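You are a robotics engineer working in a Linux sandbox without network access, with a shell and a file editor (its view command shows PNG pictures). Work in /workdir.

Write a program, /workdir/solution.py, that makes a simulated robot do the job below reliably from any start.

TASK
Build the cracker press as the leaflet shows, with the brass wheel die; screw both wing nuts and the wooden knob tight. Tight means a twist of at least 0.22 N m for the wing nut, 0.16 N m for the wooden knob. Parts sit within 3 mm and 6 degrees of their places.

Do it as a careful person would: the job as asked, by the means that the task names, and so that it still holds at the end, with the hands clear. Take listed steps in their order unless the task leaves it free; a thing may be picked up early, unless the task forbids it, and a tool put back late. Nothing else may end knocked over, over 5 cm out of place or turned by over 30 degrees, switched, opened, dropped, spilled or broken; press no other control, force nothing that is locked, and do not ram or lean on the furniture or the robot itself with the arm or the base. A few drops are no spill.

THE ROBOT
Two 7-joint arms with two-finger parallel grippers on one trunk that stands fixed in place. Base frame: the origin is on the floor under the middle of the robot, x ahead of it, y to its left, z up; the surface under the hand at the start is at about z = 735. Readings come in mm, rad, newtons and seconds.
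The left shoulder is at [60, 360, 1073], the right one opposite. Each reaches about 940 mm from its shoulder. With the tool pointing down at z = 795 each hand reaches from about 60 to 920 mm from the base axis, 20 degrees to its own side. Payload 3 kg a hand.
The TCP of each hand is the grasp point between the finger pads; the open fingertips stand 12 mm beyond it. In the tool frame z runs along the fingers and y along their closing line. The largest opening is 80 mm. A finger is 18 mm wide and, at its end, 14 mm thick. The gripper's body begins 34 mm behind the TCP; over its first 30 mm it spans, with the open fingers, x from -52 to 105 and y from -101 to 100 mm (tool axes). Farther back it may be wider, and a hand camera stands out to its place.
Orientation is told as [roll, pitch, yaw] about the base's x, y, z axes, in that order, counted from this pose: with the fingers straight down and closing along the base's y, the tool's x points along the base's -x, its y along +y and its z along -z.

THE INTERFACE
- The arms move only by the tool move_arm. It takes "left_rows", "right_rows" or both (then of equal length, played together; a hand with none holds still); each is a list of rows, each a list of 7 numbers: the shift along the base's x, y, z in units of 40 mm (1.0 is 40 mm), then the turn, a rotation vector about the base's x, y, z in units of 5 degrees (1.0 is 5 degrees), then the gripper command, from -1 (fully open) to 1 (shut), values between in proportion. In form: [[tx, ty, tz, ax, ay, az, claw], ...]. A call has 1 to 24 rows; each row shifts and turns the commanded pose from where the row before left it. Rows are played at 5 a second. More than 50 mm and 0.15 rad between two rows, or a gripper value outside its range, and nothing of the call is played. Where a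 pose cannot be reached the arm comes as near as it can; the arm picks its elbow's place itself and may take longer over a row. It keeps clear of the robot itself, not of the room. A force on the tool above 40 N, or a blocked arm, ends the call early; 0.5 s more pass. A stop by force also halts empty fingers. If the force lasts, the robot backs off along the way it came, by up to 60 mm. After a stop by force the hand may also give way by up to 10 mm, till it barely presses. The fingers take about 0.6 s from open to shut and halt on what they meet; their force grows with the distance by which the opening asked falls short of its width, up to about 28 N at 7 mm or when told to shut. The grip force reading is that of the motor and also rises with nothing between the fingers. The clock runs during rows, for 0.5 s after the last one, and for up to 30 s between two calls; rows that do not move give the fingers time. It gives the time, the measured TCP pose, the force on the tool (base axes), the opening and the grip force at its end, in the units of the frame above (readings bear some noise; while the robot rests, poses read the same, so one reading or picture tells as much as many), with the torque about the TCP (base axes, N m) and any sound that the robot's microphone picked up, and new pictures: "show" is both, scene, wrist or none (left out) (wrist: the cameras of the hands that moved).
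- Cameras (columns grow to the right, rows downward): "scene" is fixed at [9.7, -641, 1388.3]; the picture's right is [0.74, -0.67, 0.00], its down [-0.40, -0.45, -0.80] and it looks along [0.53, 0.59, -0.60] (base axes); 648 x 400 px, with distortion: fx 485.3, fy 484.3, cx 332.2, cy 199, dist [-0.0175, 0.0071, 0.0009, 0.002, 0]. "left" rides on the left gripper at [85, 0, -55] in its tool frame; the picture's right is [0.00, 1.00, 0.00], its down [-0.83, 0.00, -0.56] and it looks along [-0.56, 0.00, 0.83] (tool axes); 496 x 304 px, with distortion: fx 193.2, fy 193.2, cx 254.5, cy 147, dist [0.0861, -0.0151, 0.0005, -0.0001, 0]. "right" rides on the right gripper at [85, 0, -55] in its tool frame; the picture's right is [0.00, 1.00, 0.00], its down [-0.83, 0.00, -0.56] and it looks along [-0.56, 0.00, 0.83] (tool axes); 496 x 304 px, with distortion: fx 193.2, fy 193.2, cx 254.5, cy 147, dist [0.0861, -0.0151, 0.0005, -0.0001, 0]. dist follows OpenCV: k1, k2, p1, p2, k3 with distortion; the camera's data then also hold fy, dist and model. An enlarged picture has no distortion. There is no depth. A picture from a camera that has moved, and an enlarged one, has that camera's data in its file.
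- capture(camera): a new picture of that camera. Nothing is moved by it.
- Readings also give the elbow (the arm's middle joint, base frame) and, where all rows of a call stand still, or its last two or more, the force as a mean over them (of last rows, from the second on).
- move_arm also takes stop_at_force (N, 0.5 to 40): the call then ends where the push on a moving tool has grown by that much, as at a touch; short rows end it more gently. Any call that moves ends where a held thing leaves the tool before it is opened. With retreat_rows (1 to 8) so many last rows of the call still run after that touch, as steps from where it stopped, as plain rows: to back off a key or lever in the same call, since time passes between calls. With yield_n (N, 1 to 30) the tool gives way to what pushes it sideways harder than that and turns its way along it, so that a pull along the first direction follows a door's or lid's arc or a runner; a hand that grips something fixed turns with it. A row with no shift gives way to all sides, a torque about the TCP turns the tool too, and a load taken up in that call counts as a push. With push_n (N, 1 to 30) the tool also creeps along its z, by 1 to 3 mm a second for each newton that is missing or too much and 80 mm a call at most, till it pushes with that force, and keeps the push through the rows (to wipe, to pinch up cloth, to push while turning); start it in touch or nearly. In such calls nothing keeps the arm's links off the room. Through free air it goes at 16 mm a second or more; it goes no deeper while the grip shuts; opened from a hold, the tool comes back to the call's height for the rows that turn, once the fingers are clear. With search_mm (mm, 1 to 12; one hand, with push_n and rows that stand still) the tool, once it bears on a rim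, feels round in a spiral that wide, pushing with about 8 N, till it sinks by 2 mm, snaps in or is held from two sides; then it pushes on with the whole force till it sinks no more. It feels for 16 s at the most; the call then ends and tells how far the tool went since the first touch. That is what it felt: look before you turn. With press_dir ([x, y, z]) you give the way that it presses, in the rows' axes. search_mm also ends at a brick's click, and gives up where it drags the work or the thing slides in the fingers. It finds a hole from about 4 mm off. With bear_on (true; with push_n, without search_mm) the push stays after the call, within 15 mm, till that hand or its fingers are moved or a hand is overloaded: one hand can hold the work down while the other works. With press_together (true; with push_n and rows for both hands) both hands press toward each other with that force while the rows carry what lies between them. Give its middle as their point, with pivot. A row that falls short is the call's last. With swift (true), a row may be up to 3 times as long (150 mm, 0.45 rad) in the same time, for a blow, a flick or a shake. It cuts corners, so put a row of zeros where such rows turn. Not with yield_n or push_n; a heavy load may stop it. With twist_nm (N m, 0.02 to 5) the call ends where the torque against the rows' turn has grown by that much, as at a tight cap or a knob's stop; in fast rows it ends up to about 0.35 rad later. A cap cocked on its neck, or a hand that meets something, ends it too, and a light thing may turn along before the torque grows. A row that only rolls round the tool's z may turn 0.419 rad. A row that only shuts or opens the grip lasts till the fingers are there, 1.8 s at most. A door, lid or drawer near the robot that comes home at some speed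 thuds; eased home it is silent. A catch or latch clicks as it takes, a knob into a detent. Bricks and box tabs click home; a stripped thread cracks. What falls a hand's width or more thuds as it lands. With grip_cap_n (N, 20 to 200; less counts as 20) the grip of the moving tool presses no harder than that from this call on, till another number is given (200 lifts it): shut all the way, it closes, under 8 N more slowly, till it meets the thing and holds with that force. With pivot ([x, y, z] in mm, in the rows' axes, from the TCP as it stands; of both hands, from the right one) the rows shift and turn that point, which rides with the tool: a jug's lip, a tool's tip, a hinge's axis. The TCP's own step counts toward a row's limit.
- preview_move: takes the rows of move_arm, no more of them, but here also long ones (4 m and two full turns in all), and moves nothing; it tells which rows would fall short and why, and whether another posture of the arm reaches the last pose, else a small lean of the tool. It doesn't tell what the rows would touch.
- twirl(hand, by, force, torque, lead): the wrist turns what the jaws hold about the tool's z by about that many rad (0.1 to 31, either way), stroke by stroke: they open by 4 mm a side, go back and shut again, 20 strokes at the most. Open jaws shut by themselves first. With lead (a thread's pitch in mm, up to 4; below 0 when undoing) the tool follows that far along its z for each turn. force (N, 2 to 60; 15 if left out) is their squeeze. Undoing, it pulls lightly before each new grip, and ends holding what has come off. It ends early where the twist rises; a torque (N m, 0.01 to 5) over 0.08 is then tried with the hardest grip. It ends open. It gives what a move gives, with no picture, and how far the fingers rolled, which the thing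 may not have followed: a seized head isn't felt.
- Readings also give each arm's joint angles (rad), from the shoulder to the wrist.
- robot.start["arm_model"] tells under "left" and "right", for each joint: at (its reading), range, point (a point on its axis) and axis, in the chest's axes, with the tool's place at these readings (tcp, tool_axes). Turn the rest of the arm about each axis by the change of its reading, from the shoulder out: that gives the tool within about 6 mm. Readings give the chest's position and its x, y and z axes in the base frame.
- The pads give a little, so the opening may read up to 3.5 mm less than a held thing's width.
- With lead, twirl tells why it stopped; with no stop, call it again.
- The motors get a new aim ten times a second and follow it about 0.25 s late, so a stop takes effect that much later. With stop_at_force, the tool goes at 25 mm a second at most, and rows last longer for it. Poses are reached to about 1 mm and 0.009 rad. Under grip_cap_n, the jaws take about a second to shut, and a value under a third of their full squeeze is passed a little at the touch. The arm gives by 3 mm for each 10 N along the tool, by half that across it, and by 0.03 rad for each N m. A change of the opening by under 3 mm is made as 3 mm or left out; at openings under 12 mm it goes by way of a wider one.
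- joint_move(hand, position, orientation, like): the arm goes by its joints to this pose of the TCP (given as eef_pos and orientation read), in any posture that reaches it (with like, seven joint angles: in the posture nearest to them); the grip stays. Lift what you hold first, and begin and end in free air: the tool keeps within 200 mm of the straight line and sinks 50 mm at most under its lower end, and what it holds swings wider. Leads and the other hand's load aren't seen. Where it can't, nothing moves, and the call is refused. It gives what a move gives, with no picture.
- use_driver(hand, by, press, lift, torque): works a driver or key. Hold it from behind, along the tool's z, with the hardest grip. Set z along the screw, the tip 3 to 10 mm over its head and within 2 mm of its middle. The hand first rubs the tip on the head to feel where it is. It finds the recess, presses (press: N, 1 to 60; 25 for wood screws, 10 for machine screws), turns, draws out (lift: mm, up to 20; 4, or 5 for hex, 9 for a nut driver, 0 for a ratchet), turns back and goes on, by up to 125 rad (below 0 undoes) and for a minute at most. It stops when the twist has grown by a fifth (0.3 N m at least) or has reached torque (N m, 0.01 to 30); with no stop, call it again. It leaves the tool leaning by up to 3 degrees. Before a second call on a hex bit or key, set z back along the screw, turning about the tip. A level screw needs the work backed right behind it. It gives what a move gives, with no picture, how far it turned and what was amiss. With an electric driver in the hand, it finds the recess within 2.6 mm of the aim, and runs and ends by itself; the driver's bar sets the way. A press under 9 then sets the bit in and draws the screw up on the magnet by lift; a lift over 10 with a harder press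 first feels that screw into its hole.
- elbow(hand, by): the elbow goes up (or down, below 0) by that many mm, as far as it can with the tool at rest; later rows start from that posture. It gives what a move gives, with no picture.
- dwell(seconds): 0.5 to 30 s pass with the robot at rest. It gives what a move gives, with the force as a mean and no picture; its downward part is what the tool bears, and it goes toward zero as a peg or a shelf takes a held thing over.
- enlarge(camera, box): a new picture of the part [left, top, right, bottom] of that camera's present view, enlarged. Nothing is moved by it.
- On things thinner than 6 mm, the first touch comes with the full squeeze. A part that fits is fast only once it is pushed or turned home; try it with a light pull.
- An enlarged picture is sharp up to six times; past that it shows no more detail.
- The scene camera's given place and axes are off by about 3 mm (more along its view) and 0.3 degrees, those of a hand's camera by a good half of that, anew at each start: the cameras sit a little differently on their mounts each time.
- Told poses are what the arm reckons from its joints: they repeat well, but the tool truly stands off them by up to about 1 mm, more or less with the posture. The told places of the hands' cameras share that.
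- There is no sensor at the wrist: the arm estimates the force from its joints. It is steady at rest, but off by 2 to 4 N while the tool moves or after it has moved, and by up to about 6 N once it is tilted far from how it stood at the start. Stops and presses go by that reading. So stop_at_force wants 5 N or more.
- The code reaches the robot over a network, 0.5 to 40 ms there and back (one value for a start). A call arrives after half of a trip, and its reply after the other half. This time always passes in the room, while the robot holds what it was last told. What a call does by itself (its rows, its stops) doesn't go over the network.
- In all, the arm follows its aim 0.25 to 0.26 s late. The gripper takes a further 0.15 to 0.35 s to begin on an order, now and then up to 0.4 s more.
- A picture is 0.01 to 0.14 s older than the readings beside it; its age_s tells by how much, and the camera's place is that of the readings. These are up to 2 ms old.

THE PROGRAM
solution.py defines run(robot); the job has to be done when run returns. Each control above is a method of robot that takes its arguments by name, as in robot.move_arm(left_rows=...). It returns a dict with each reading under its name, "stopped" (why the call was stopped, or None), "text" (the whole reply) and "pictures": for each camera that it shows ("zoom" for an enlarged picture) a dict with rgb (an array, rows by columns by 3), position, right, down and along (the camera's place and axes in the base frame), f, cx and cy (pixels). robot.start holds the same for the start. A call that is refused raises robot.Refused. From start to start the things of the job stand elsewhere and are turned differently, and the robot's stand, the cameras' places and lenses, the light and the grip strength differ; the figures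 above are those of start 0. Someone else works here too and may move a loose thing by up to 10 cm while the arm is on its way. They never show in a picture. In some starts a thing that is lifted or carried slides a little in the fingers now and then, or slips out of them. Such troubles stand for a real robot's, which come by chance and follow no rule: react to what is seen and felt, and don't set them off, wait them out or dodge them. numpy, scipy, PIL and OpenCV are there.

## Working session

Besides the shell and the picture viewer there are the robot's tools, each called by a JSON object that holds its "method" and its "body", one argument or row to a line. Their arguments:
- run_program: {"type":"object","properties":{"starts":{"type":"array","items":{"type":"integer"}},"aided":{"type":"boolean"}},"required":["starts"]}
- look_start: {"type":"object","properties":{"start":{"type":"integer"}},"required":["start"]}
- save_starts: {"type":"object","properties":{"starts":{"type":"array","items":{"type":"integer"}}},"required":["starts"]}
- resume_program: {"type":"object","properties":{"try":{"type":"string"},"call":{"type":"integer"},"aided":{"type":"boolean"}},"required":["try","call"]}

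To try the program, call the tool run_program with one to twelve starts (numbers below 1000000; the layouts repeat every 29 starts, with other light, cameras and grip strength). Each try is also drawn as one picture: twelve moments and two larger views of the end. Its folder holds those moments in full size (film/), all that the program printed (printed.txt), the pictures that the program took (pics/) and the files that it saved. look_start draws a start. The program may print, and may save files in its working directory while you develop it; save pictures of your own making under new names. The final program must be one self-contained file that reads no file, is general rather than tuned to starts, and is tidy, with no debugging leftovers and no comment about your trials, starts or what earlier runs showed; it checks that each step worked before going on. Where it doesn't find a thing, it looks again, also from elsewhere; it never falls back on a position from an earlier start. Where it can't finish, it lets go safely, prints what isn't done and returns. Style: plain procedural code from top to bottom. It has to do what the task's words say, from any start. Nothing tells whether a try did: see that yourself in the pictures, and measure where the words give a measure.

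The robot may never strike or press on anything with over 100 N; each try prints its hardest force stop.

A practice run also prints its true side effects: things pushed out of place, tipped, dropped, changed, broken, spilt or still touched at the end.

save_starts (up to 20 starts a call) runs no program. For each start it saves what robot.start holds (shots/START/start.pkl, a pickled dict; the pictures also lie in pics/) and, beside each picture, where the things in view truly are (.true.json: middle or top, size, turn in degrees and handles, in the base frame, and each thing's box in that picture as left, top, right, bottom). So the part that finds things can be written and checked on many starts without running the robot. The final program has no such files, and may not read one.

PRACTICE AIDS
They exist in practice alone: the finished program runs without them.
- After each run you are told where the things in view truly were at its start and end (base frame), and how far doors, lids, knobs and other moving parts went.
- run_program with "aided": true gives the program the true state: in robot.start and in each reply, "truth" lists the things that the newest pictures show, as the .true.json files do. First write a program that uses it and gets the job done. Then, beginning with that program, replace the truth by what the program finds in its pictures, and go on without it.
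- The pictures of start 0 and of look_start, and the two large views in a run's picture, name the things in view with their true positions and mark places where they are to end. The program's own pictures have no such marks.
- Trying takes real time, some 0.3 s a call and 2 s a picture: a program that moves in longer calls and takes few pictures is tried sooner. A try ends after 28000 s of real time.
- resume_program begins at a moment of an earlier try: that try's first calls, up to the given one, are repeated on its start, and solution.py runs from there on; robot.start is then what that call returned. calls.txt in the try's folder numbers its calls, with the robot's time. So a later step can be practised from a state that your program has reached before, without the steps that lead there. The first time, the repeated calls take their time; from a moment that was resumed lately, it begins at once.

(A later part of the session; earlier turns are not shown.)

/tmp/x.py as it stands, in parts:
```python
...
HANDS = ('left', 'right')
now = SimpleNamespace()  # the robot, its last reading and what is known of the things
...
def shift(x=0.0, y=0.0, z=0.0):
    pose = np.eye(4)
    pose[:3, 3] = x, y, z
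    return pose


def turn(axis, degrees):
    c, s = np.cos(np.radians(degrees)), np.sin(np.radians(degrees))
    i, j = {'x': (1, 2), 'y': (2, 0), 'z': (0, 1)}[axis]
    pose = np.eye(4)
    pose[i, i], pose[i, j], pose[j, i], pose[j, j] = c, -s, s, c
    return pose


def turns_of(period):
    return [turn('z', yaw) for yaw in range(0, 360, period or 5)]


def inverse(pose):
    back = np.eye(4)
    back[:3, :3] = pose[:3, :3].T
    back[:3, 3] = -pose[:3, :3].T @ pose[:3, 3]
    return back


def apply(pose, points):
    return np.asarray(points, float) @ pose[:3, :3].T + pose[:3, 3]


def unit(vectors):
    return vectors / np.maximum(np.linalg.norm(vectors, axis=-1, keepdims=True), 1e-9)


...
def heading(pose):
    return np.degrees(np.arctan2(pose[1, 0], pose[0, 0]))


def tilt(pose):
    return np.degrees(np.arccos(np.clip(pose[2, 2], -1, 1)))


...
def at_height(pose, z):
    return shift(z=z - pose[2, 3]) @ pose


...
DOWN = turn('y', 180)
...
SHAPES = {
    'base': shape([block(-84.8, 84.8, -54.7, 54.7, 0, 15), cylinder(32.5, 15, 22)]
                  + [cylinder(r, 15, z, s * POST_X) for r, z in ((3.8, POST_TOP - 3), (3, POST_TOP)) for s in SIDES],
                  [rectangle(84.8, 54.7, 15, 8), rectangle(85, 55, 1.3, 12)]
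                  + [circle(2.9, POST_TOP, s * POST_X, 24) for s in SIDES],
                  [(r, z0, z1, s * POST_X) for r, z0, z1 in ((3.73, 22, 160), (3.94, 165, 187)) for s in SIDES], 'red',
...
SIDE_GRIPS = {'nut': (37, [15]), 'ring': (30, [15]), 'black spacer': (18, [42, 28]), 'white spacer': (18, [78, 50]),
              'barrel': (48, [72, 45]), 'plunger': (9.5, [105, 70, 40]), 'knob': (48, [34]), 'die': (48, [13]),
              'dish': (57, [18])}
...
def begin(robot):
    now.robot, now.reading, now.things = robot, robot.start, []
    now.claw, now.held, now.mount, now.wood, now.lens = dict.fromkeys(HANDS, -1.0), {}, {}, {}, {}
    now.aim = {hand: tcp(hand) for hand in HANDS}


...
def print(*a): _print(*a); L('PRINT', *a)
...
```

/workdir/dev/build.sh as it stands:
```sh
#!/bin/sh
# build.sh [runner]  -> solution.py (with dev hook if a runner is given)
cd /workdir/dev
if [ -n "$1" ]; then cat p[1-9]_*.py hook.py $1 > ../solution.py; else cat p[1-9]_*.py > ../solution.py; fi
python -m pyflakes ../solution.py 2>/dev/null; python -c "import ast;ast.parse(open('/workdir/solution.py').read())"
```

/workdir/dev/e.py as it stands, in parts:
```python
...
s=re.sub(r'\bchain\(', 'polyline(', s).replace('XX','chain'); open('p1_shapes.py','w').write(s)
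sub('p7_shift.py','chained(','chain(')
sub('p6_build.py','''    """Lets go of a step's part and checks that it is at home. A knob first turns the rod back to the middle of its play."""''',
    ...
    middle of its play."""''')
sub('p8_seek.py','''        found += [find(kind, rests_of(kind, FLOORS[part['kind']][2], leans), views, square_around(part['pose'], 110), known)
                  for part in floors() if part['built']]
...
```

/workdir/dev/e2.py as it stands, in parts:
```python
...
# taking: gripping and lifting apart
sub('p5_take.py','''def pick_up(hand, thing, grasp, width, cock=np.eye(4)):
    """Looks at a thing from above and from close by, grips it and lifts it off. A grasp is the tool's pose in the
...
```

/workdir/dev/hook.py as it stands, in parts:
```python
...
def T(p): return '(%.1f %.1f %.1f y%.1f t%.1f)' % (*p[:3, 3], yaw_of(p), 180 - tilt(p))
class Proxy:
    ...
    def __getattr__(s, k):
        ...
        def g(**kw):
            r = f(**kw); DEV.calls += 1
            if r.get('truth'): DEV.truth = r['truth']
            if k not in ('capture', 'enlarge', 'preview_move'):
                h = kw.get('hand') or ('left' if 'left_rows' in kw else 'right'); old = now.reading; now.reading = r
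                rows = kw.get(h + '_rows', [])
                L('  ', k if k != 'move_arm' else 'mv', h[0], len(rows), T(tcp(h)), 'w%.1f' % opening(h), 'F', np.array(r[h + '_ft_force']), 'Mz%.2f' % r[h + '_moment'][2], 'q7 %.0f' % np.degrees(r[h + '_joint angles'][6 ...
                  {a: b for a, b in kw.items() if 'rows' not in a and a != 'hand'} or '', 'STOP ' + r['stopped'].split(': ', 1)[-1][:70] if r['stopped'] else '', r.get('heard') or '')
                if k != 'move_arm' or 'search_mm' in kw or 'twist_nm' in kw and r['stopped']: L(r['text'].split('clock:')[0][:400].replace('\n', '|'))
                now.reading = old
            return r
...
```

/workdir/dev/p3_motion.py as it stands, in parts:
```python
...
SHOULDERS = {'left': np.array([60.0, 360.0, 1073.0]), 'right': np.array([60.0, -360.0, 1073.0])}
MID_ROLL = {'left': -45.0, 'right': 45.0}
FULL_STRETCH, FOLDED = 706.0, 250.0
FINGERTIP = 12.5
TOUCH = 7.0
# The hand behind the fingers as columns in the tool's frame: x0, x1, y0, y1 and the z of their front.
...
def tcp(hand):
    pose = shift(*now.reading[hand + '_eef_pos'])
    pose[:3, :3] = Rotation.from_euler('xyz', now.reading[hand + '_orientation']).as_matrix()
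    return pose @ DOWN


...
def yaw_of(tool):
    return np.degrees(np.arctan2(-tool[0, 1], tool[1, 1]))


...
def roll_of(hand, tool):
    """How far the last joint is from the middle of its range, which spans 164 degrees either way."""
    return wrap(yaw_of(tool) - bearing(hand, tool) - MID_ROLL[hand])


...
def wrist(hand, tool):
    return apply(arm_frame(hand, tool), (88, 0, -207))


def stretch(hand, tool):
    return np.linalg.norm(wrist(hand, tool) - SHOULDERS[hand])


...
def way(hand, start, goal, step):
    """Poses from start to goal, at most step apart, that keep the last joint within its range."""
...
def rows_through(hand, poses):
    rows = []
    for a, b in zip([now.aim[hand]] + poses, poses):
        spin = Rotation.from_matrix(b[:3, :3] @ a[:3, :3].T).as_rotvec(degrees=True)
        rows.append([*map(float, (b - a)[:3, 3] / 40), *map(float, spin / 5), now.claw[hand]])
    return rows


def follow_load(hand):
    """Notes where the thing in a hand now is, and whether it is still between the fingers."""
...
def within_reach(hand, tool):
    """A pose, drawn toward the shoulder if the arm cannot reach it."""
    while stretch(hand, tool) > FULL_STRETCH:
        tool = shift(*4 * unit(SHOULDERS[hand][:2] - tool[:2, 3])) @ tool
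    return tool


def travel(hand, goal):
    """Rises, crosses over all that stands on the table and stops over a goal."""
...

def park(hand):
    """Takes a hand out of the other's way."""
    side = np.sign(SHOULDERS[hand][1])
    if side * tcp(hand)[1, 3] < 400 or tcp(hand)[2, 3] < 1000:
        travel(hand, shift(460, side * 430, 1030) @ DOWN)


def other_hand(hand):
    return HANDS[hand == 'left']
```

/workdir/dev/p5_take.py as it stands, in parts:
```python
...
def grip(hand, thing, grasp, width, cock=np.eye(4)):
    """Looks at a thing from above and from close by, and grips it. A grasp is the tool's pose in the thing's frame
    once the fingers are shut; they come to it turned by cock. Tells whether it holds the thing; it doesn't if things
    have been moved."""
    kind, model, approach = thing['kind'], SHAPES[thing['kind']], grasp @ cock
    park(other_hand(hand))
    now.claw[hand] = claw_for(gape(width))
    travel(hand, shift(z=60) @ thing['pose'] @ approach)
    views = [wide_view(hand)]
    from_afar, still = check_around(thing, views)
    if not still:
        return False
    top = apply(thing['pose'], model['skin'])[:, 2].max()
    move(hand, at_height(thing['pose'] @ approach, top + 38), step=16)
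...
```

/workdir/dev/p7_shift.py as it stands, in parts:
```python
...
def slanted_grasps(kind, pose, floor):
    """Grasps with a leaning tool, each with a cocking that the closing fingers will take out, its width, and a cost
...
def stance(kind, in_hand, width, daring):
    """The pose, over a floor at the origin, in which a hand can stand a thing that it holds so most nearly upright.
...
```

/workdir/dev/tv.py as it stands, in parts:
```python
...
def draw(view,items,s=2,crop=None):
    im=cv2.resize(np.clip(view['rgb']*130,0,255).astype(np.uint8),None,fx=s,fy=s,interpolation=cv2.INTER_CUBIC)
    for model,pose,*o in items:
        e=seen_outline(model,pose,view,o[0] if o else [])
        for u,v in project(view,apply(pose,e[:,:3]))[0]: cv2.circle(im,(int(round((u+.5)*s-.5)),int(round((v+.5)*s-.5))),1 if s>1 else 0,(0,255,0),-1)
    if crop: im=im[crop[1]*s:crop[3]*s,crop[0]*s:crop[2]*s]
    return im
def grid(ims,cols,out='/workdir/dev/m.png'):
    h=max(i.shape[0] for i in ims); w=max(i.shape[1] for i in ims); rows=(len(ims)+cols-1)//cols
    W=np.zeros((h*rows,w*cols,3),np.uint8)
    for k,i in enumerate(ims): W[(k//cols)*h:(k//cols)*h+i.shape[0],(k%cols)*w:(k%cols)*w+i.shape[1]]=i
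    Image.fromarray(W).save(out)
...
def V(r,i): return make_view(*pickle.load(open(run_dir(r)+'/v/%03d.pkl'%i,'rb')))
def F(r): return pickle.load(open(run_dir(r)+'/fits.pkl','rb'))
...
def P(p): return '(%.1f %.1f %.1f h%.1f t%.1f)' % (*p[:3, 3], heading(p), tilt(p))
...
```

{"method": "run_program", "body": {
  "starts": [66],
  "aided": true
}}

```text
start 66: the program crashed; ended at 28 s after 9 calls; force stops 0; side effects: none; picture: runs/040_start66/film.png
truly, at the start (base frame, mm): press base middle [677.0, 8.0, 830.0], turned -103.0 degrees; steel drip dish middle [626.0, 199.0, 750.0], turned -91.0 degrees; short black spacer middle [730.0, 424.0, 758.0], turned 5.0 degrees; long white spacer middle [755.0, 187.0, 786.0], turned -91.0 degrees; short black spacer middle [685.0, 202.0, 764.0], turned 19.0 degrees; long white spacer middle [815.0, 186.0, 786.0], turned -91.0 degrees; die holder middle [692.0, 308.0, 761.0], turned -91.0 degrees; red top plate middle [800.0, 281.0, 755.0], turned -55.0 degrees; brass wheel die middle [667.0, -252.0, 752.0], turned -84.0 degrees; press barrel middle [758.0, -167.0, 781.0], turned -84.0 degrees; plunger middle [738.0, -278.0, 811.0], turned -95.0 degrees; blue stop ring middle [627.0, -328.0, 748.0], turned 99.0 degrees; wing nut middle [557.0, -202.0, 749.0], turned 121.0 degrees; wing nut middle [565.0, -294.0, 749.0], turned -109.0 degrees; wooden knob middle [725.0, -352.0, 761.0], turned -24.0 degrees; steel ribbon die middle [659.0, -174.0, 752.0], turned -84.0 degrees
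truly, at the end (base frame, mm): press base middle [677.0, 8.0, 830.0], turned -103.0 degrees; steel drip dish middle [626.0, 199.0, 750.0], turned -91.0 degrees; short black spacer middle [730.0, 424.0, 758.0], turned 5.0 degrees; long white spacer middle [755.0, 187.0, 786.0], turned -91.0 degrees; short black spacer middle [685.0, 202.0, 764.0], turned 19.0 degrees; long white spacer middle [815.0, 186.0, 786.0], turned -91.0 degrees; die holder middle [692.0, 308.0, 761.0], turned -91.0 degrees; red top plate middle [800.0, 281.0, 755.0], turned -55.0 degrees; brass wheel die middle [667.0, -252.0, 752.0], turned -84.0 degrees; press barrel middle [758.0, -167.0, 781.0], turned -84.0 degrees; plunger middle [738.0, -278.0, 811.0], turned -95.0 degrees; wing nut middle [557.0, -202.0, 749.0], turned 121.0 degrees; wing nut middle [565.0, -294.0, 749.0], turned -109.0 degrees; press parts tray middle [712.0, 273.0, 747.0], turned -91.0 degrees; steel ribbon die middle [659.0, -174.0, 752.0], turned -84.0 degrees; press fittings tray middle [687.0, -250.0, 741.0], turned -84.0 degrees
park right (459.7 -429.6 1030.1 y0.0 t0.2) [ -1. -22.  -9. 148.  -4.  54.  -7.] [  16. -373. 1396.] off -20 4.6
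start right (584.4 -198.1 982.8 y177.3 t25.1) [  20.   20.   -6.  103.    9.   82. -167.] [ 236. -306. 1343.] off 11 10.9
goal right (655.9 196.1 982.5 y150.5 t49.0) [ 66.  58. -27.  55. -29.  65. -86.] [ 219.  -94. 1176.] off 29 14.0
park right (459.4 -430.6 1030.7 y-0.1 t0.3) [ 37. -31. -45. 147. -25.  58.  10.] [   5. -474. 1374.] off -122 19.3
start right (585.1 -198.2 983.1 y177.0 t25.1) [ 135.  -49. -104.  101.  -32.   90. -136.] [ 295. -482. 1264.] off -174 25.6
Traceback (most recent call last):
  File "solution.py", line 1872, in run
    travel(h, at_height(pose @ grasp, 983)); show(h, 'goal')
    ~~~~~~^^^^^^^^^^^^^^^^^^^^^^^^^^^^^^^^^
  File "solution.py", line 824, in travel
    raise Setback(f'the {hand} hand was stopped: {stopped}')
<run_path>.Setback: the right hand was stopped: the pose is out of its reach
```

```bash
cd /workdir/runs; cat 040_start66/printed.txt | cut -c1-420; ls 040_start66/pics | tail -3
```

```text
park right (459.7 -429.6 1030.1 y0.0 t0.2) [ -1. -22.  -9. 148.  -4.  54.  -7.] [  16. -373. 1396.] off -20 4.6
start right (584.4 -198.1 982.8 y177.3 t25.1) [  20.   20.   -6.  103.    9.   82. -167.] [ 236. -306. 1343.] off 11 10.9
goal right (655.9 196.1 982.5 y150.5 t49.0) [ 66.  58. -27.  55. -29.  65. -86.] [ 219.  -94. 1176.] off 29 14.0
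park right (459.4 -430.6 1030.7 y-0.1 t0.3) [ 37. -31. -45. 147. -25.  58.  10.] [   5. -474. 1374.] off -122 19.3
start right (585.1 -198.2 983.1 y177.0 t25.1) [ 135.  -49. -104.  101.  -32.   90. -136.] [ 295. -482. 1264.] off -174 25.6
Traceback (most recent call last):
  File "solution.py", line 1872, in run
    travel(h, at_height(pose @ grasp, 983)); show(h, 'goal')
    ~~~~~~^^^^^^^^^^^^^^^^^^^^^^^^^^^^^^^^^
  File "solution.py", line 824, in travel
    raise Setback(f'the {hand} hand was stopped: {stopped}')
<run_path>.Setback: the right hand was stopped: the pose is out of its reach
000_right.png
000_scene.json
000_scene.png
```

```bash
cd /workdir/dev; cp p3_motion.py bak/p3_037.py; python3 - <<'E'
from ed import *
s=open('p3_motion.py').read()
a=s.index('def park(hand):')
s=s[:a]+'''def twist_of(hand):
    """How far an upper arm is turned about itself. It drifts as the arm works, which eats up the joints' ranges."""
    return abs(np.degrees(now.reading[hand + '_joint angles'][2]))


def park(hand):
    """Takes a hand out of the other's way, and its arm back to a plain posture."""
    side = np.sign(SHOULDERS[hand][1])
    goal = shift(420, side * 520, 1030) @ DOWN
    if np.linalg.norm((tcp(hand) - goal)[:3, 3]) > 30:
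        travel(hand, goal)
    if twist_of(hand) > 15:
        now.reading = now.robot.joint_move(hand=hand, position=goal[:3, 3].tolist(), orientation=[0, 0, 0],
                                           like=PLAIN_POSTURE)
        now.aim[hand] = tcp(hand)
        follow_load(hand)


def make_room(hand):
    """Parks the other hand, and this one too if its arm has twisted."""
    park(HANDS[hand == 'left'])
    if twist_of(hand) > 35:
        park(hand)
'''
s=s.replace("FULL_STRETCH, FOLDED = 706.0, 250.0\n","FULL_STRETCH, FOLDED = 706.0, 250.0\nPLAIN_POSTURE = [-0.42, -0.42, 0.0, 2.6, 0.0, 0.95, -0.42]\n")
open('p3_motion.py','w').write(s)
for f in ('p5_take.py','p7_shift.py','p8_seek.py'):
    t=open(f).read(); print(f,t.count('park(other_hand(hand))')); open(f,'w').write(t.replace('park(other_hand(hand))','make_room(hand)'))
E
grep -n other_hand p*.py; sed -i "s/'q7 %.0f' % np.degrees(r\[h + '_joint angles'\]\[6\]),/'q7 %.0f' % np.degrees(r[h + '_joint angles'][6]), 'q%d,%d,%d' % tuple(np.degrees(r[h + '_joint angles'][:3])),/" hook.py
cat > r4.py <<'E'
def show(h, tag):
    r = now.reading; e = np.array(r[h + '_elbow']) - SHOULDERS[h]; w = unit((wrist(h, tcp(h)) - SHOULDERS[h])[:2])
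    print(tag, h, T(tcp(h)), np.degrees(r[h + '_joint angles']).round(), np.round(r[h + '_elbow']), 'off %.0f' % (w[0] * e[1] - w[1] * e[0]), r['clock'])
def run(robot):
    begin(Proxy(robot)); h = 'right'
    park('left'); park('right'); show(h, 'park'); show('left', 'park')
    lying = shift(573.6, -197.7, 749.2) @ turn('z', 87.2) @ turn('x', 89.1)
    grasp = [g for g, c, w, k in slanted_grasps('nut', lying, 741) if w == 37 and abs(180 - tilt(g) - 64) < 1 and yaw_of(g) > 0 and tilt(lying @ g) > 120][0]
    start = at_height(lying @ grasp, 983)
    s = stance('nut', inverse(grasp), 37, .8)
    for yaw in (60, 75, 45):
        travel(h, start); show(h, 'start')
        pose = min([shift(660, 198.8, 741) @ sp @ s for sp in turns_of(15)], key=lambda x: abs(heading(x) - yaw))
        goal = at_height(pose @ grasp, 983)
        print(robot.preview_move(right_rows=rows_through(h, [within_reach(h, p) for p in way(h, start, goal, 40)]))['text'][:300])
        with suppress(Setback): travel(h, goal)
        show(h, 'goal')
        travel(h, shift(420, -520, 1030) @ DOWN); show(h, 'back')
        park(h); show(h, 'park'); print(now.reading['text'].split('clock:')[0][:300])
    h = 'left'
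    lying = shift(592.3, 81.3, 743.3) @ turn('z', -38) @ turn('x', 90)
    gs = [g for g, c, w, k in slanted_grasps('nut', lying, 735) if w == 37 and abs(180 - tilt(g) - 44) < 1 and yaw_of(g) < 0 and tilt(lying @ g) > 120]
    tool = lying @ gs[0]; print(T(tool), roll_of(h, tool), stretch(h, tool), wrist(h, tool))
    for again in range(2):
        travel(h, shift(590, 76, 980) @ turn('z', -45) @ DOWN); show(h, 'over')
        travel(h, at_height(tool, 970)); show(h, 'lean')
        print(robot.preview_move(left_rows=rows_through(h, way(h, now.aim[h], tool, 12)))['text'][:400])
    travel(h, shift(420, 520, 1030) @ DOWN); show(h, 'back')
    park('left'); show('left', 'park')
    now.robot.move_arm(left_rows=[[0] * 6 + [-1]], show='scene')
E
./build.sh r4.py
```

```text
p5_take.py 1
p7_shift.py 2
p8_seek.py 1
```

{"method": "run_program", "body": {
  "starts": [66],
  "aided": true
}}

```text
start 66: the program ran to its end; ended at 79 s after 31 calls; force stops 0; side effects: none; picture: runs/041_start66/film.png
truly, at the start (base frame, mm): press base middle [677.0, 8.0, 830.0], turned -103.0 degrees; steel drip dish middle [626.0, 199.0, 750.0], turned -91.0 degrees; short black spacer middle [730.0, 424.0, 758.0], turned 5.0 degrees; long white spacer middle [755.0, 187.0, 786.0], turned -91.0 degrees; short black spacer middle [685.0, 202.0, 764.0], turned 19.0 degrees; long white spacer middle [815.0, 186.0, 786.0], turned -91.0 degrees; die holder middle [692.0, 308.0, 761.0], turned -91.0 degrees; red top plate middle [800.0, 281.0, 755.0], turned -55.0 degrees; brass wheel die middle [667.0, -252.0, 752.0], turned -84.0 degrees; press barrel middle [758.0, -167.0, 781.0], turned -84.0 degrees; plunger middle [738.0, -278.0, 811.0], turned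 -95.0 degrees; blue stop ring middle [627.0, -328.0, 748.0], turned 99.0 degrees; wing nut middle [557.0, -202.0, 749.0], turned 121.0 degrees; wing nut middle [565.0, -294.0, 749.0], turned -109.0 degrees; wooden knob middle [725.0, -352.0, 761.0], turned -24.0 degrees; steel ribbon die middle [659.0, -174.0, 752.0], turned -84.0 degrees
truly, at the end (base frame, mm): press base middle [677.0, 8.0, 830.0], turned -103.0 degrees; steel drip dish middle [626.0, 199.0, 750.0], turned -91.0 degrees; short black spacer middle [730.0, 424.0, 758.0], turned 5.0 degrees; long white spacer middle [755.0, 187.0, 786.0], turned -91.0 degrees; short black spacer middle [685.0, 202.0, 764.0], turned 19.0 degrees; long white spacer middle [815.0, 186.0, 786.0], turned -91.0 degrees; die holder middle [692.0, 308.0, 761.0], turned -91.0 degrees; red top plate middle [800.0, 281.0, 755.0], turned -55.0 degrees; brass wheel die middle [667.0, -252.0, 752.0], turned -84.0 degrees; press barrel middle [758.0, -167.0, 781.0], turned -84.0 degrees; plunger middle [738.0, -278.0, 811.0], turned -95.0 degrees; blue stop ring middle [627.0, -328.0, 748.0], turned 99.0 degrees; wing nut middle [557.0, -202.0, 749.0], turned 121.0 degrees; wing nut middle [565.0, -294.0, 749.0], turned -109.0 degrees; wooden knob middle [725.0, -352.0, 761.0], turned -24.0 degrees
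park right (420.3 -520.4 1029.7 y-0.0 t0.0) [-25. -24.   1. 150.   0.  54. -24.] [  12. -337. 1395.] off 1 7.9
park left (420.0 519.7 1030.2 y-0.0 t0.0) [-25. -24.   1. 150.   0.  54. -24.] [  11.  337. 1395.] off -1 7.9
start right (585.5 -198.1 982.4 y176.9 t25.2) [   7.   20.    8.  103.    5.   81. -163.] [ 242. -325. 1342.] off -9 14.2
every row is in reach
goal right (656.7 200.8 983.0 y150.0 t50.1) [ 59.  59. -13.  51. -41.  70. -83.] [ 236. -102. 1169.] off 9 17.4
back right (418.8 -520.6 1030.7 y-0.2 t0.3) [ 14. -30. -37. 149. -21.  57.  -7.] [ -27. -433. 1379.] off -102 22.7
park right (420.2 -519.9 1030.1 y0.1 t0.1) [-25. -24.   1. 150.   0.  54. -24.] [  12. -337. 1395.] off 2 24.5

start right (585.6 -198.0 982.9 y177.1 t25.3) [   7.   20.    8.  102.    5.   82. -163.] [ 242. -325. 1342.] off -9 30.8
every row is in reach
goal right (655.7 199.9 983.2 y165.3 t49.8) [ 59.  48. -13.  70. -48.  50. -86.] [ 226. -123. 1225.] off 14 34.1
back right (419.4 -519.6 1029.6 y-0.2 t0.2) [ 15. -30. -38. 149. -21.  57.  -7.] [ -27. -436. 1379.] off -105 40.1
park right (420.0 -520.1 1030.2 y-0.1 t0.1) [-25. -24.   1. 150.   0.  54. -24.] [  12. -337. 1395.] off 1 42.0

start right (585.3 -198.4 982.5 y177.2 t25.3) [   7.   20.    8.  103.    5.   82. -163.] [ 242. -325. 1342.] off -9 48.2
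every row is in reach
goal right (628.4 174.3 982.8 y134.9 t50.0) [ 60.  60. -12.  47. -39.  84. -74.] [ 232.  -97. 1162.] off 6 51.8
back right (420.8 -519.6 1030.1 y-0.0 t0.2) [ 16. -30. -38. 149. -22.  58.  -7.] [ -25. -437. 1379.] off -105 57.5
park right (420.0 -520.3 1029.9 y0.2 t0.3) [-25. -24.   0. 150.   0.  54. -24.] [  11. -337. 1395.] off 1 60.1

(581.4 67.3 750.5 y-128.0 t46.0) -53.69203364090808 533.1508132797771 [433.4  15.3 911.7]
over left (590.2 75.7 979.8 y-45.2 t0.2) [  5.  16.  25. 113.  -9.  52. -11.] [ 216.  312. 1356.] off 32 63.4
lean left (580.9 66.9 970.4 y-128.0 t46.1) [ 18.  21.  25. 113. -60.  70. -52.] [ 221.  270. 1343.] off 49 66.9
every row is in reach
over left (590.0 76.3 979.8 y-44.9 t0.0) [  4.  16.  25. 113.  -9.  52. -11.] [ 216.  313. 1356.] off 32 70.5
lean left (581.2 66.7 970.0 y-128.0 t46.0) [ 18.  21.  25. 113. -60.  70. -52.] [ 221.  271. 1343.] off 49 74.0
every row is in reach
back left (420.1 519.6 1030.1 y-0.1 t0.0) [-21. -24.  -3. 150.  -2.  54. -23.] [   8.  346. 1395.] off 8 78.8
park left (420.1 519.6 1030.1 y-0.1 t0.0) [-21. -24.  -3. 150.  -2.  54. -23.] [   8.  346. 1395.] off 8 78.8
```

```bash
cd /workdir/runs; cat 041_start66/printed.txt | cut -c1-420; ls 041_start66/pics | tail -3
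```

```text
park right (420.3 -520.4 1029.7 y-0.0 t0.0) [-25. -24.   1. 150.   0.  54. -24.] [  12. -337. 1395.] off 1 7.9
park left (420.0 519.7 1030.2 y-0.0 t0.0) [-25. -24.   1. 150.   0.  54. -24.] [  11.  337. 1395.] off -1 7.9
start right (585.5 -198.1 982.4 y176.9 t25.2) [   7.   20.    8.  103.    5.   81. -163.] [ 242. -325. 1342.] off -9 14.2
every row is in reach
goal right (656.7 200.8 983.0 y150.0 t50.1) [ 59.  59. -13.  51. -41.  70. -83.] [ 236. -102. 1169.] off 9 17.4
back right (418.8 -520.6 1030.7 y-0.2 t0.3) [ 14. -30. -37. 149. -21.  57.  -7.] [ -27. -433. 1379.] off -102 22.7
park right (420.2 -519.9 1030.1 y0.1 t0.1) [-25. -24.   1. 150.   0.  54. -24.] [  12. -337. 1395.] off 2 24.5

start right (585.6 -198.0 982.9 y177.1 t25.3) [   7.   20.    8.  102.    5.   82. -163.] [ 242. -325. 1342.] off -9 30.8
every row is in reach
goal right (655.7 199.9 983.2 y165.3 t49.8) [ 59.  48. -13.  70. -48.  50. -86.] [ 226. -123. 1225.] off 14 34.1
back right (419.4 -519.6 1029.6 y-0.2 t0.2) [ 15. -30. -38. 149. -21.  57.  -7.] [ -27. -436. 1379.] off -105 40.1
park right (420.0 -520.1 1030.2 y-0.1 t0.1) [-25. -24.   1. 150.   0.  54. -24.] [  12. -337. 1395.] off 1 42.0

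start right (585.3 -198.4 982.5 y177.2 t25.3) [   7.   20.    8.  103.    5.   82. -163.] [ 242. -325. 1342.] off -9 48.2
every row is in reach
goal right (628.4 174.3 982.8 y134.9 t50.0) [ 60.  60. -12.  47. -39.  84. -74.] [ 232.  -97. 1162.] off 6 51.8
back right (420.8 -519.6 1030.1 y-0.0 t0.2) [ 16. -30. -38. 149. -22.  58.  -7.] [ -25. -437. 1379.] off -105 57.5
park right (420.0 -520.3 1029.9 y0.2 t0.3) [-25. -24.   0. 150.   0.  54. -24.] [  11. -337. 1395.] off 1 60.1

(581.4 67.3 750.5 y-128.0 t46.0) -53.69203364090808 533.1508132797771 [433.4  15.3 911.7]
over left (590.2 75.7 979.8 y-45.2 t0.2) [  5.  16.  25. 113.  -9.  52. -11.] [ 216.  312. 1356.] off 32 63.4
lean left (580.9 66.9 970.4 y-128.0 t46.1) [ 18.  21.  25. 113. -60.  70. -52.] [ 221.  270. 1343.] off 49 66.9
every row is in reach
over left (590.0 76.3 979.8 y-44.9 t0.0) [  4.  16.  25. 113.  -9.  52. -11.] [ 216.  313. 1356.] off 32 70.5
lean left (581.2 66.7 970.0 y-128.0 t46.0) [ 18.  21.  25. 113. -60.  70. -52.] [ 221.  271. 1343.] off 49 74.0
every row is in reach
back left (420.1 519.6 1030.1 y-0.1 t0.0) [-21. -24.  -3. 150.  -2.  54. -23.] [   8.  346. 1395.] off 8 78.8
park left (420.1 519.6 1030.1 y-0.1 t0.0) [-21. -24.  -3. 150.  -2.  54. -23.] [   8.  346. 1395.] off 8 78.8
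000_scene.png
041_scene.json
041_scene.png
```

```bash
cd /workdir; cd dev; python3 - <<'E'
from tv import *
lying=shift(600,-200,749.3)@turn('x',90)
for al in (15,17,19):
    SIDE_GRIPS['nut']=(37,[al]); print('along',al)
    for g,c,w,k in slanted_grasps('nut',lying,741):
        if w==37 and tilt(lying@g)>124 and yaw_of(g)>0:
            s=stance('nut',inverse(g),37,.58); cs=apply(g,[(9,0,12.5),(-9,0,12.5)])[:,1:].round(1)
            print('  ',T(g),'lean %.0f'%(180-tilt(lying@g)),cs.tolist(),None if s is None else (round(tilt(s)),round(s[2,3],1),round(180-tilt(s@g))))
E
```

```text
along 15
   (0.0 6.6 19.8 y90.0 t36.0) lean 54 [[-8.0, 15.0], [6.6, 4.4]] (0, np.float64(0.0), 36)
   (0.0 6.9 18.8 y90.0 t40.0) lean 50 [[-8.0, 15.0], [5.8, 3.4]] (0, np.float64(0.0), 40)
   (0.0 7.2 17.7 y90.0 t44.0) lean 46 [[-8.0, 15.0], [4.9, 2.5]] (0, np.float64(0.0), 44)
   (0.0 7.3 16.7 y90.0 t48.0) lean 42 [[-8.0, 15.0], [4.0, 1.6]] (0, np.float64(0.0), 48)
   (0.0 7.4 15.6 y90.0 t52.0) lean 38 [[-8.0, 15.0], [3.1, 0.8]] (2, np.float64(1.3), 50)
   (0.0 7.4 14.5 y90.0 t56.0) lean 34 [[-8.0, 15.0], [2.1, 0.1]] (6, np.float64(1.9), 50)
   (0.0 7.3 13.5 y90.0 t60.0) lean 30 [[-8.0, 15.0], [1.0, -0.6]] (10, np.float64(3.4), 50)
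   (0.0 7.2 12.4 y90.0 t64.0) lean 26 [[-8.0, 15.0], [-0.1, -1.2]] (14, np.float64(4.0), 50)
   (0.0 7.0 11.3 y90.0 t68.0) lean 22 [[-8.0, 15.0], [-1.3, -1.7]] (18, np.float64(4.6), 50)
   (0.0 6.7 10.3 y90.0 t72.0) lean 18 [[-8.0, 15.0], [-2.4, -2.1]] (22, np.float64(5.1), 50)
   (0.0 6.3 9.3 y90.0 t76.0) lean 14 [[-8.0, 15.0], [-3.6, -2.5]] None
   (0.0 5.9 8.3 y90.0 t80.0) lean 10 [[-8.0, 15.0], [-4.9, -2.7]] None
   (0.0 5.4 7.4 y90.0 t84.0) lean 6 [[-8.0, 15.0], [-6.1, -2.9]] None
   (0.0 4.8 6.4 y90.0 t88.0) lean 2 [[-8.0, 15.0], [-7.4, -3.0]] None
   (0.0 4.8 5.6 y90.0 t92.0) lean 2 [[-7.4, 15.0], [-8.0, -3.0]] None
along 17
   (0.0 6.6 21.8 y90.0 t36.0) lean 54 [[-8.0, 17.0], [6.6, 6.4]] (0, np.float64(0.0), 36)
   (0.0 6.9 20.8 y90.0 t40.0) lean 50 [[-8.0, 17.0], [5.8, 5.4]] (0, np.float64(0.0), 40)
   (0.0 7.2 19.7 y90.0 t44.0) lean 46 [[-8.0, 17.0], [4.9, 4.5]] (0, np.float64(0.0), 44)
   (0.0 7.3 18.7 y90.0 t48.0) lean 42 [[-8.0, 17.0], [4.0, 3.6]] (0, np.float64(0.0), 48)
   (0.0 7.4 17.6 y90.0 t52.0) lean 38 [[-8.0, 17.0], [3.1, 2.8]] (0, np.float64(2.0), 52)
   (0.0 7.4 16.5 y90.0 t56.0) lean 34 [[-8.0, 17.0], [2.1, 2.1]] (4, np.float64(2.6), 52)
   (0.0 7.3 15.5 y90.0 t60.0) lean 30 [[-8.0, 17.0], [1.0, 1.4]] (8, np.float64(3.2), 52)
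   (0.0 7.2 14.4 y90.0 t64.0) lean 26 [[-8.0, 17.0], [-0.1, 0.8]] (14, np.float64(2.0), 50)
   (0.0 7.0 13.3 y90.0 t68.0) lean 22 [[-8.0, 17.0], [-1.3, 0.3]] (18, np.float64(2.6), 50)
   (0.0 6.7 12.3 y90.0 t72.0) lean 18 [[-8.0, 17.0], [-2.4, -0.1]] (22, np.float64(3.1), 50)
   (0.0 6.3 11.3 y90.0 t76.0) lean 14 [[-8.0, 17.0], [-3.6, -0.5]] None
   (0.0 5.9 10.3 y90.0 t80.0) lean 10 [[-8.0, 17.0], [-4.9, -0.7]] None
   (0.0 5.4 9.4 y90.0 t84.0) lean 6 [[-8.0, 17.0], [-6.1, -0.9]] None
   (0.0 4.8 8.4 y90.0 t88.0) lean 2 [[-8.0, 17.0], [-7.4, -1.0]] None
   (0.0 4.8 7.6 y90.0 t92.0) lean 2 [[-7.4, 17.0], [-8.0, -1.0]] None
along 19
   (0.0 6.6 23.8 y90.0 t36.0) lean 54 [[-8.0, 19.0], [6.6, 8.4]] (0, np.float64(0.0), 36)
   (0.0 6.9 22.8 y90.0 t40.0) lean 50 [[-8.0, 19.0], [5.8, 7.4]] (0, np.float64(0.0), 40)
   (0.0 7.2 21.7 y90.0 t44.0) lean 46 [[-8.0, 19.0], [4.9, 6.5]] (0, np.float64(0.0), 44)
   (0.0 7.3 20.7 y90.0 t48.0) lean 42 [[-8.0, 19.0], [4.0, 5.6]] (0, np.float64(0.0), 48)
   (0.0 7.4 19.6 y90.0 t52.0) lean 38 [[-8.0, 19.0], [3.1, 4.8]] (0, np.float64(0.0), 52)
   (0.0 7.4 18.5 y90.0 t56.0) lean 34 [[-8.0, 19.0], [2.1, 4.1]] (4, np.float64(0.6), 52)
   (0.0 7.3 17.5 y90.0 t60.0) lean 30 [[-8.0, 19.0], [1.0, 3.4]] (8, np.float64(1.2), 52)
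   (0.0 7.2 16.4 y90.0 t64.0) lean 26 [[-8.0, 19.0], [-0.1, 2.8]] (12, np.float64(2.7), 52)
   (0.0 7.0 15.3 y90.0 t68.0) lean 22 [[-8.0, 19.0], [-1.3, 2.3]] (16, np.float64(3.3), 52)
   (0.0 6.7 14.3 y90.0 t72.0) lean 18 [[-8.0, 19.0], [-2.4, 1.9]] (20, np.float64(3.8), 52)
   (0.0 6.3 13.3 y90.0 t76.0) lean 14 [[-8.0, 19.0], [-3.6, 1.5]] (24, np.float64(5.4), 52)
   (0.0 5.9 12.3 y90.0 t80.0) lean 10 [[-8.0, 19.0], [-4.9, 1.3]] None
   (0.0 5.4 11.4 y90.0 t84.0) lean 6 [[-8.0, 19.0], [-6.1, 1.1]] None
   (0.0 4.8 10.4 y90.0 t88.0) lean 2 [[-8.0, 19.0], [-7.4, 1.0]] None
   (0.0 4.8 9.6 y90.0 t92.0) lean 2 [[-7.4, 19.0], [-8.0, 1.0]] None
```

```bash
cd /workdir/dev; sed -n 40,70p tv.py; grep -n "def resettle" -A22 p2_vision.py; grep -n "def match" -A22 p2_vision.py;  grep -n "def look_alikes" -A12 p2_vision.py
```

```text
def run_dir(r): return glob.glob('/workdir/runs/%s*'%r)[0]
def V(r,i): return make_view(*pickle.load(open(run_dir(r)+'/v/%03d.pkl'%i,'rb')))
def F(r): return pickle.load(open(run_dir(r)+'/fits.pkl','rb'))
def show(r,specs,cols=2,s=2,out='/workdir/dev/m.png'):
    """specs: list of (view id, [fit numbers])"""
    f=F(r); grid([draw(V(r,i),[(SHAPES[f[k]['kind']],f[k]['out'],f[k]['others']) for k in ks],s) for i,ks in specs],cols,out)
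def load(r,tag): vars(now).update(pickle.load(open(run_dir(r)+'/ck_%s.pkl'%tag,'rb')))
def crop(view,items,point,half=40,s=5):
    u,v=project(view,np.array([point],float))[0][0].round().astype(int); H,W=view['clear'].shape
    u=int(np.clip(u,half,W-half)); v=int(np.clip(v,half,H-half))
    return draw(view,items,s,(u-half,v-half,u+half,v+half))

def P(p): return '(%.1f %.1f %.1f h%.1f t%.1f)' % (*p[:3, 3], heading(p), tilt(p))
def T(p): return '(%.1f %.1f %.1f y%.1f t%.1f)' % (*p[:3, 3], yaw_of(p), 180 - tilt(p))
299:def resettle(kind, pose, views, slack, others):
300-    """Like settle, but unless the fit is very good it tries the poses that look alike too."""
301-    best = settle(kind, pose, views, slack, others)
302-    firsts = look_alikes(kind, pose, views) if best[1] < 0.8 else []
303-    other = best_of([best] + [settle(kind, first, views, slack, others) for first in firsts])
304-    return other if other[1] > 1.05 * best[1] else best
305-
306-
307-def share_seen(kind, pose, views, others):
308-    """The largest share of a thing that one of the views has in sight."""
309-    points = SHAPES[kind]['skin']
310-    return max(in_sight(view, apply(pose, points[::len(points) // 100 + 1]), others).mean() for view in views)
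311-
312-
313-def match(kind, pose, views, slack, others):
314-    """Like settle, but the score also tells whether the colour is right and enough is seen."""
315-    pose, score = settle(kind, pose, views, slack, others)
316-    if score > 0.1:
317-        score *= colour_match(SHAPES[kind], pose, views, others) * ramp(share_seen(kind, pose, views, others), 0.1, 0.4)
318-    return pose, score
319-
320-
321-def find(kind, rests, views, area, known):
313:def match(kind, pose, views, slack, others):
314-    """Like settle, but the score also tells whether the colour is right and enough is seen."""
315-    pose, score = settle(kind, pose, views, slack, others)
316-    if score > 0.1:
317-        score *= colour_match(SHAPES[kind], pose, views, others) * ramp(share_seen(kind, pose, views, others), 0.1, 0.4)
318-    return pose, score
319-
320-
321-def find(kind, rests, views, area, known):
322-    """The best pose for a kind of thing that is none of the known things, with its score."""
323-    others = solids_of(known)
324-    taken = points_of([thing for thing in known if ('tray' in thing['kind']) == ('tray' in kind)])
325-    taken = taken[taken[:, 2] > apply(rests[0], SHAPES[kind]['skin'])[:, 2].min() + 1]
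326-    views = [masked(view, solids_of([thing for thing in known if thing['kind'] == 'leaflet']), 8) for view in views]
327-    lists = [candidates(SHAPES[kind], rest, views, area, taken, 12) for rest in rests]
328-    best = None, 0.0
329-    for rank in range(12):
330-        if rank < 4 or best[1] < 0.45:
331-            found = [match(kind, poses[rank], views, 6, others) for poses in lists if rank < len(poses)]
332-            best = best_of([best] + found)
333-    if 0.1 < best[1] < 0.55 and kind != 'nut':
334-        best = best_of([best] + [match(kind, pose, views, 6, others) for pose in look_alikes(kind, best[0], views)])
335-    return best
285:def look_alikes(kind, pose, views):
286-    """The poses of a thing that a fit is apt to mistake for this one. Those of the knob are told apart from nearby."""
287-    if kind == 'nut':
288-        return [pose @ turn('z', degrees) for degrees in (-18, 18, -36, 36)] + neighbours(pose, 4)
289-    if kind == 'knob' and np.linalg.norm(views[-1]['eye'] - pose[:3, 3]) < 190:
290-        head = apply(pose, (0, 0, 29))
291-        rests = [resting(kind, 0, floor_at(head))]
292-        rests += [spin @ resting(kind, LYING[kind], floor_at(head)) for spin in turns_of(36)]
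293-        return [shift(*(head - apply(rest, (0, 0, 29)))[:2]) @ rest for rest in rests]
294-    if tilt(pose) > 80:
295-        return [pose @ shift(z=z) for z in (-10, 10, -20, 20)]
296-    return neighbours(pose, 8) if kind in ('base', 'holder', 'top plate') else []
297-
```

```bash
cd /workdir/dev; sed -n 262,284p p2_vision.py; python3 - <<'E'
from tv import *
ims=[]
for r,vs in (('037_start62',(126,134)),('037_start69',(138,)),('037_start74',(116,)),('037_start63',None),('037_start60',None)):
    f=F(r)
    if vs is None: continue
    for i in vs:
        c=[x for x in f if x['kind']=='nut' and x['views']==[i]]
        b=max(c,key=lambda x:x['score']); print(r,i,P(b['out']),'roll %.1f'%np.degrees(np.arcsin(b['out'][2,0])),b['score'],[ (round(np.degrees(np.arcsin(x['out'][2,0]))),round(x['score'],2)) for x in c])
        v=V(r,i); ims+= [draw(v,[],1),draw(v,[(SHAPES['nut'],b['out'])],1)]
grid(ims,2)
E
```

```text
    for thing in floors():
        *half, top = FLOORS[thing['kind']]
        over = (np.abs(apply(inverse(thing['pose']), points)[..., :2]) < half).all(-1)
        over &= (points[..., 2] > TABLE + top - 15) & (thing['kind'] != but)
        height = np.maximum(height, TABLE + top * over)
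    return height


def settle(kind, pose, views, slack, others):
    """Fits a resting thing to the views, on the floor if it is near it. Gives its pose, without the roll of a thing
    that lies on its side, and the score of its edges."""
    model = SHAPES[kind]
    freedom = freedom_of(kind, pose, slack)
    pose, score = fit(model, pose, views, freedom, slack, others, turn('z', heading(pose)), middle(kind, pose))
    points = apply(pose, model['skin'])
    lowest = points[points[:, 2].argmin()]
    drop = lowest[2] - floor_at(lowest, kind)
    if -13 < drop < (-0.5 if kind in ON_SUPPORTS else 5) and score > 0.25:
        pose, freedom[2] = shift(z=-drop) @ pose, 0.3
        pose, score = fit(model, pose, views, freedom, 3, others, turn('z', heading(pose)), middle(kind, pose))
    return unrolled(pose) if 45 < tilt(pose) < 135 and kind in LYING else pose, score


037_start62 126 (707.4 -71.5 743.6 h73.2 t89.6) roll -20.1 0.7433693074139853 [(-4, np.float64(0.49)), (-6, np.float64(0.49)), (-20, np.float64(0.74)), (-20, np.float64(0.74)), (10, np.float64(0.4)), (-5, np.float64(0.5)), (-34, np.float64(0.5)), (-22, np.float64(0.67)), (32, np.float64(0.37)), (34, np.float64(0.35)), (1, np.float64(0.17)), (-2, np.float64(0.17)), (-4, np.float64(0.26)), (-6, np.float64(0.49)), (-5, np.float64(0.29)), (-20, np.float64(0.74))]
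037_start62 134 (686.0 -79.0 743.8 h-101.4 t90.3) roll -20.7 0.7816348211163312 [(-5, np.float64(0.46)), (-6, np.float64(0.47)), (-21, np.float64(0.78)), (-20, np.float64(0.78)), (11, np.float64(0.4)), (6, np.float64(0.42)), (-34, np.float64(0.51)), (-22, np.float64(0.69)), (36, np.float64(0.41)), (41, np.float64(0.2)), (-1, np.float64(0.16)), (0, np.float64(0.16)), (-2, np.float64(0.24)), (-1, np.float64(0.27)), (-5, np.float64(0.47))]
037_start69 138 (754.3 -357.2 749.7 h-25.4 t89.9) roll 14.6 0.8142230704098904 [(-2, np.float64(0.51)), (-2, np.float64(0.51)), (-26, np.float64(0.4)), (-26, np.float64(0.4)), (15, np.float64(0.81)), (15, np.float64(0.81)), (-40, np.float64(0.39)), (-41, np.float64(0.23)), (29, np.float64(0.51)), (16, np.float64(0.78)), (3, np.float64(0.15)), (-4, np.float64(0.15)), (-1, np.float64(0.3)), (-2, np.float64(0.51)), (1, np.float64(0.35)), (-2, np.float64(0.51))]
037_start74 116 (405.7 -109.8 744.0 h-104.6 t90.2) roll 20.5 0.7761760356311505 [(4, np.float64(0.48)), (4, np.float64(0.48)), (-28, np.float64(0.38)), (-28, np.float64(0.38)), (20, np.float64(0.78)), (20, np.float64(0.77)), (-38, np.float64(0.39)), (-40, np.float64(0.21)), (34, np.float64(0.52)), (22, np.float64(0.7)), (-5, np.float64(0.12)), (1, np.float64(0.14)), (2, np.float64(0.28)), (4, np.float64(0.48)), (0, np.float64(0.26)), (4, np.float64(0.48))]
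```

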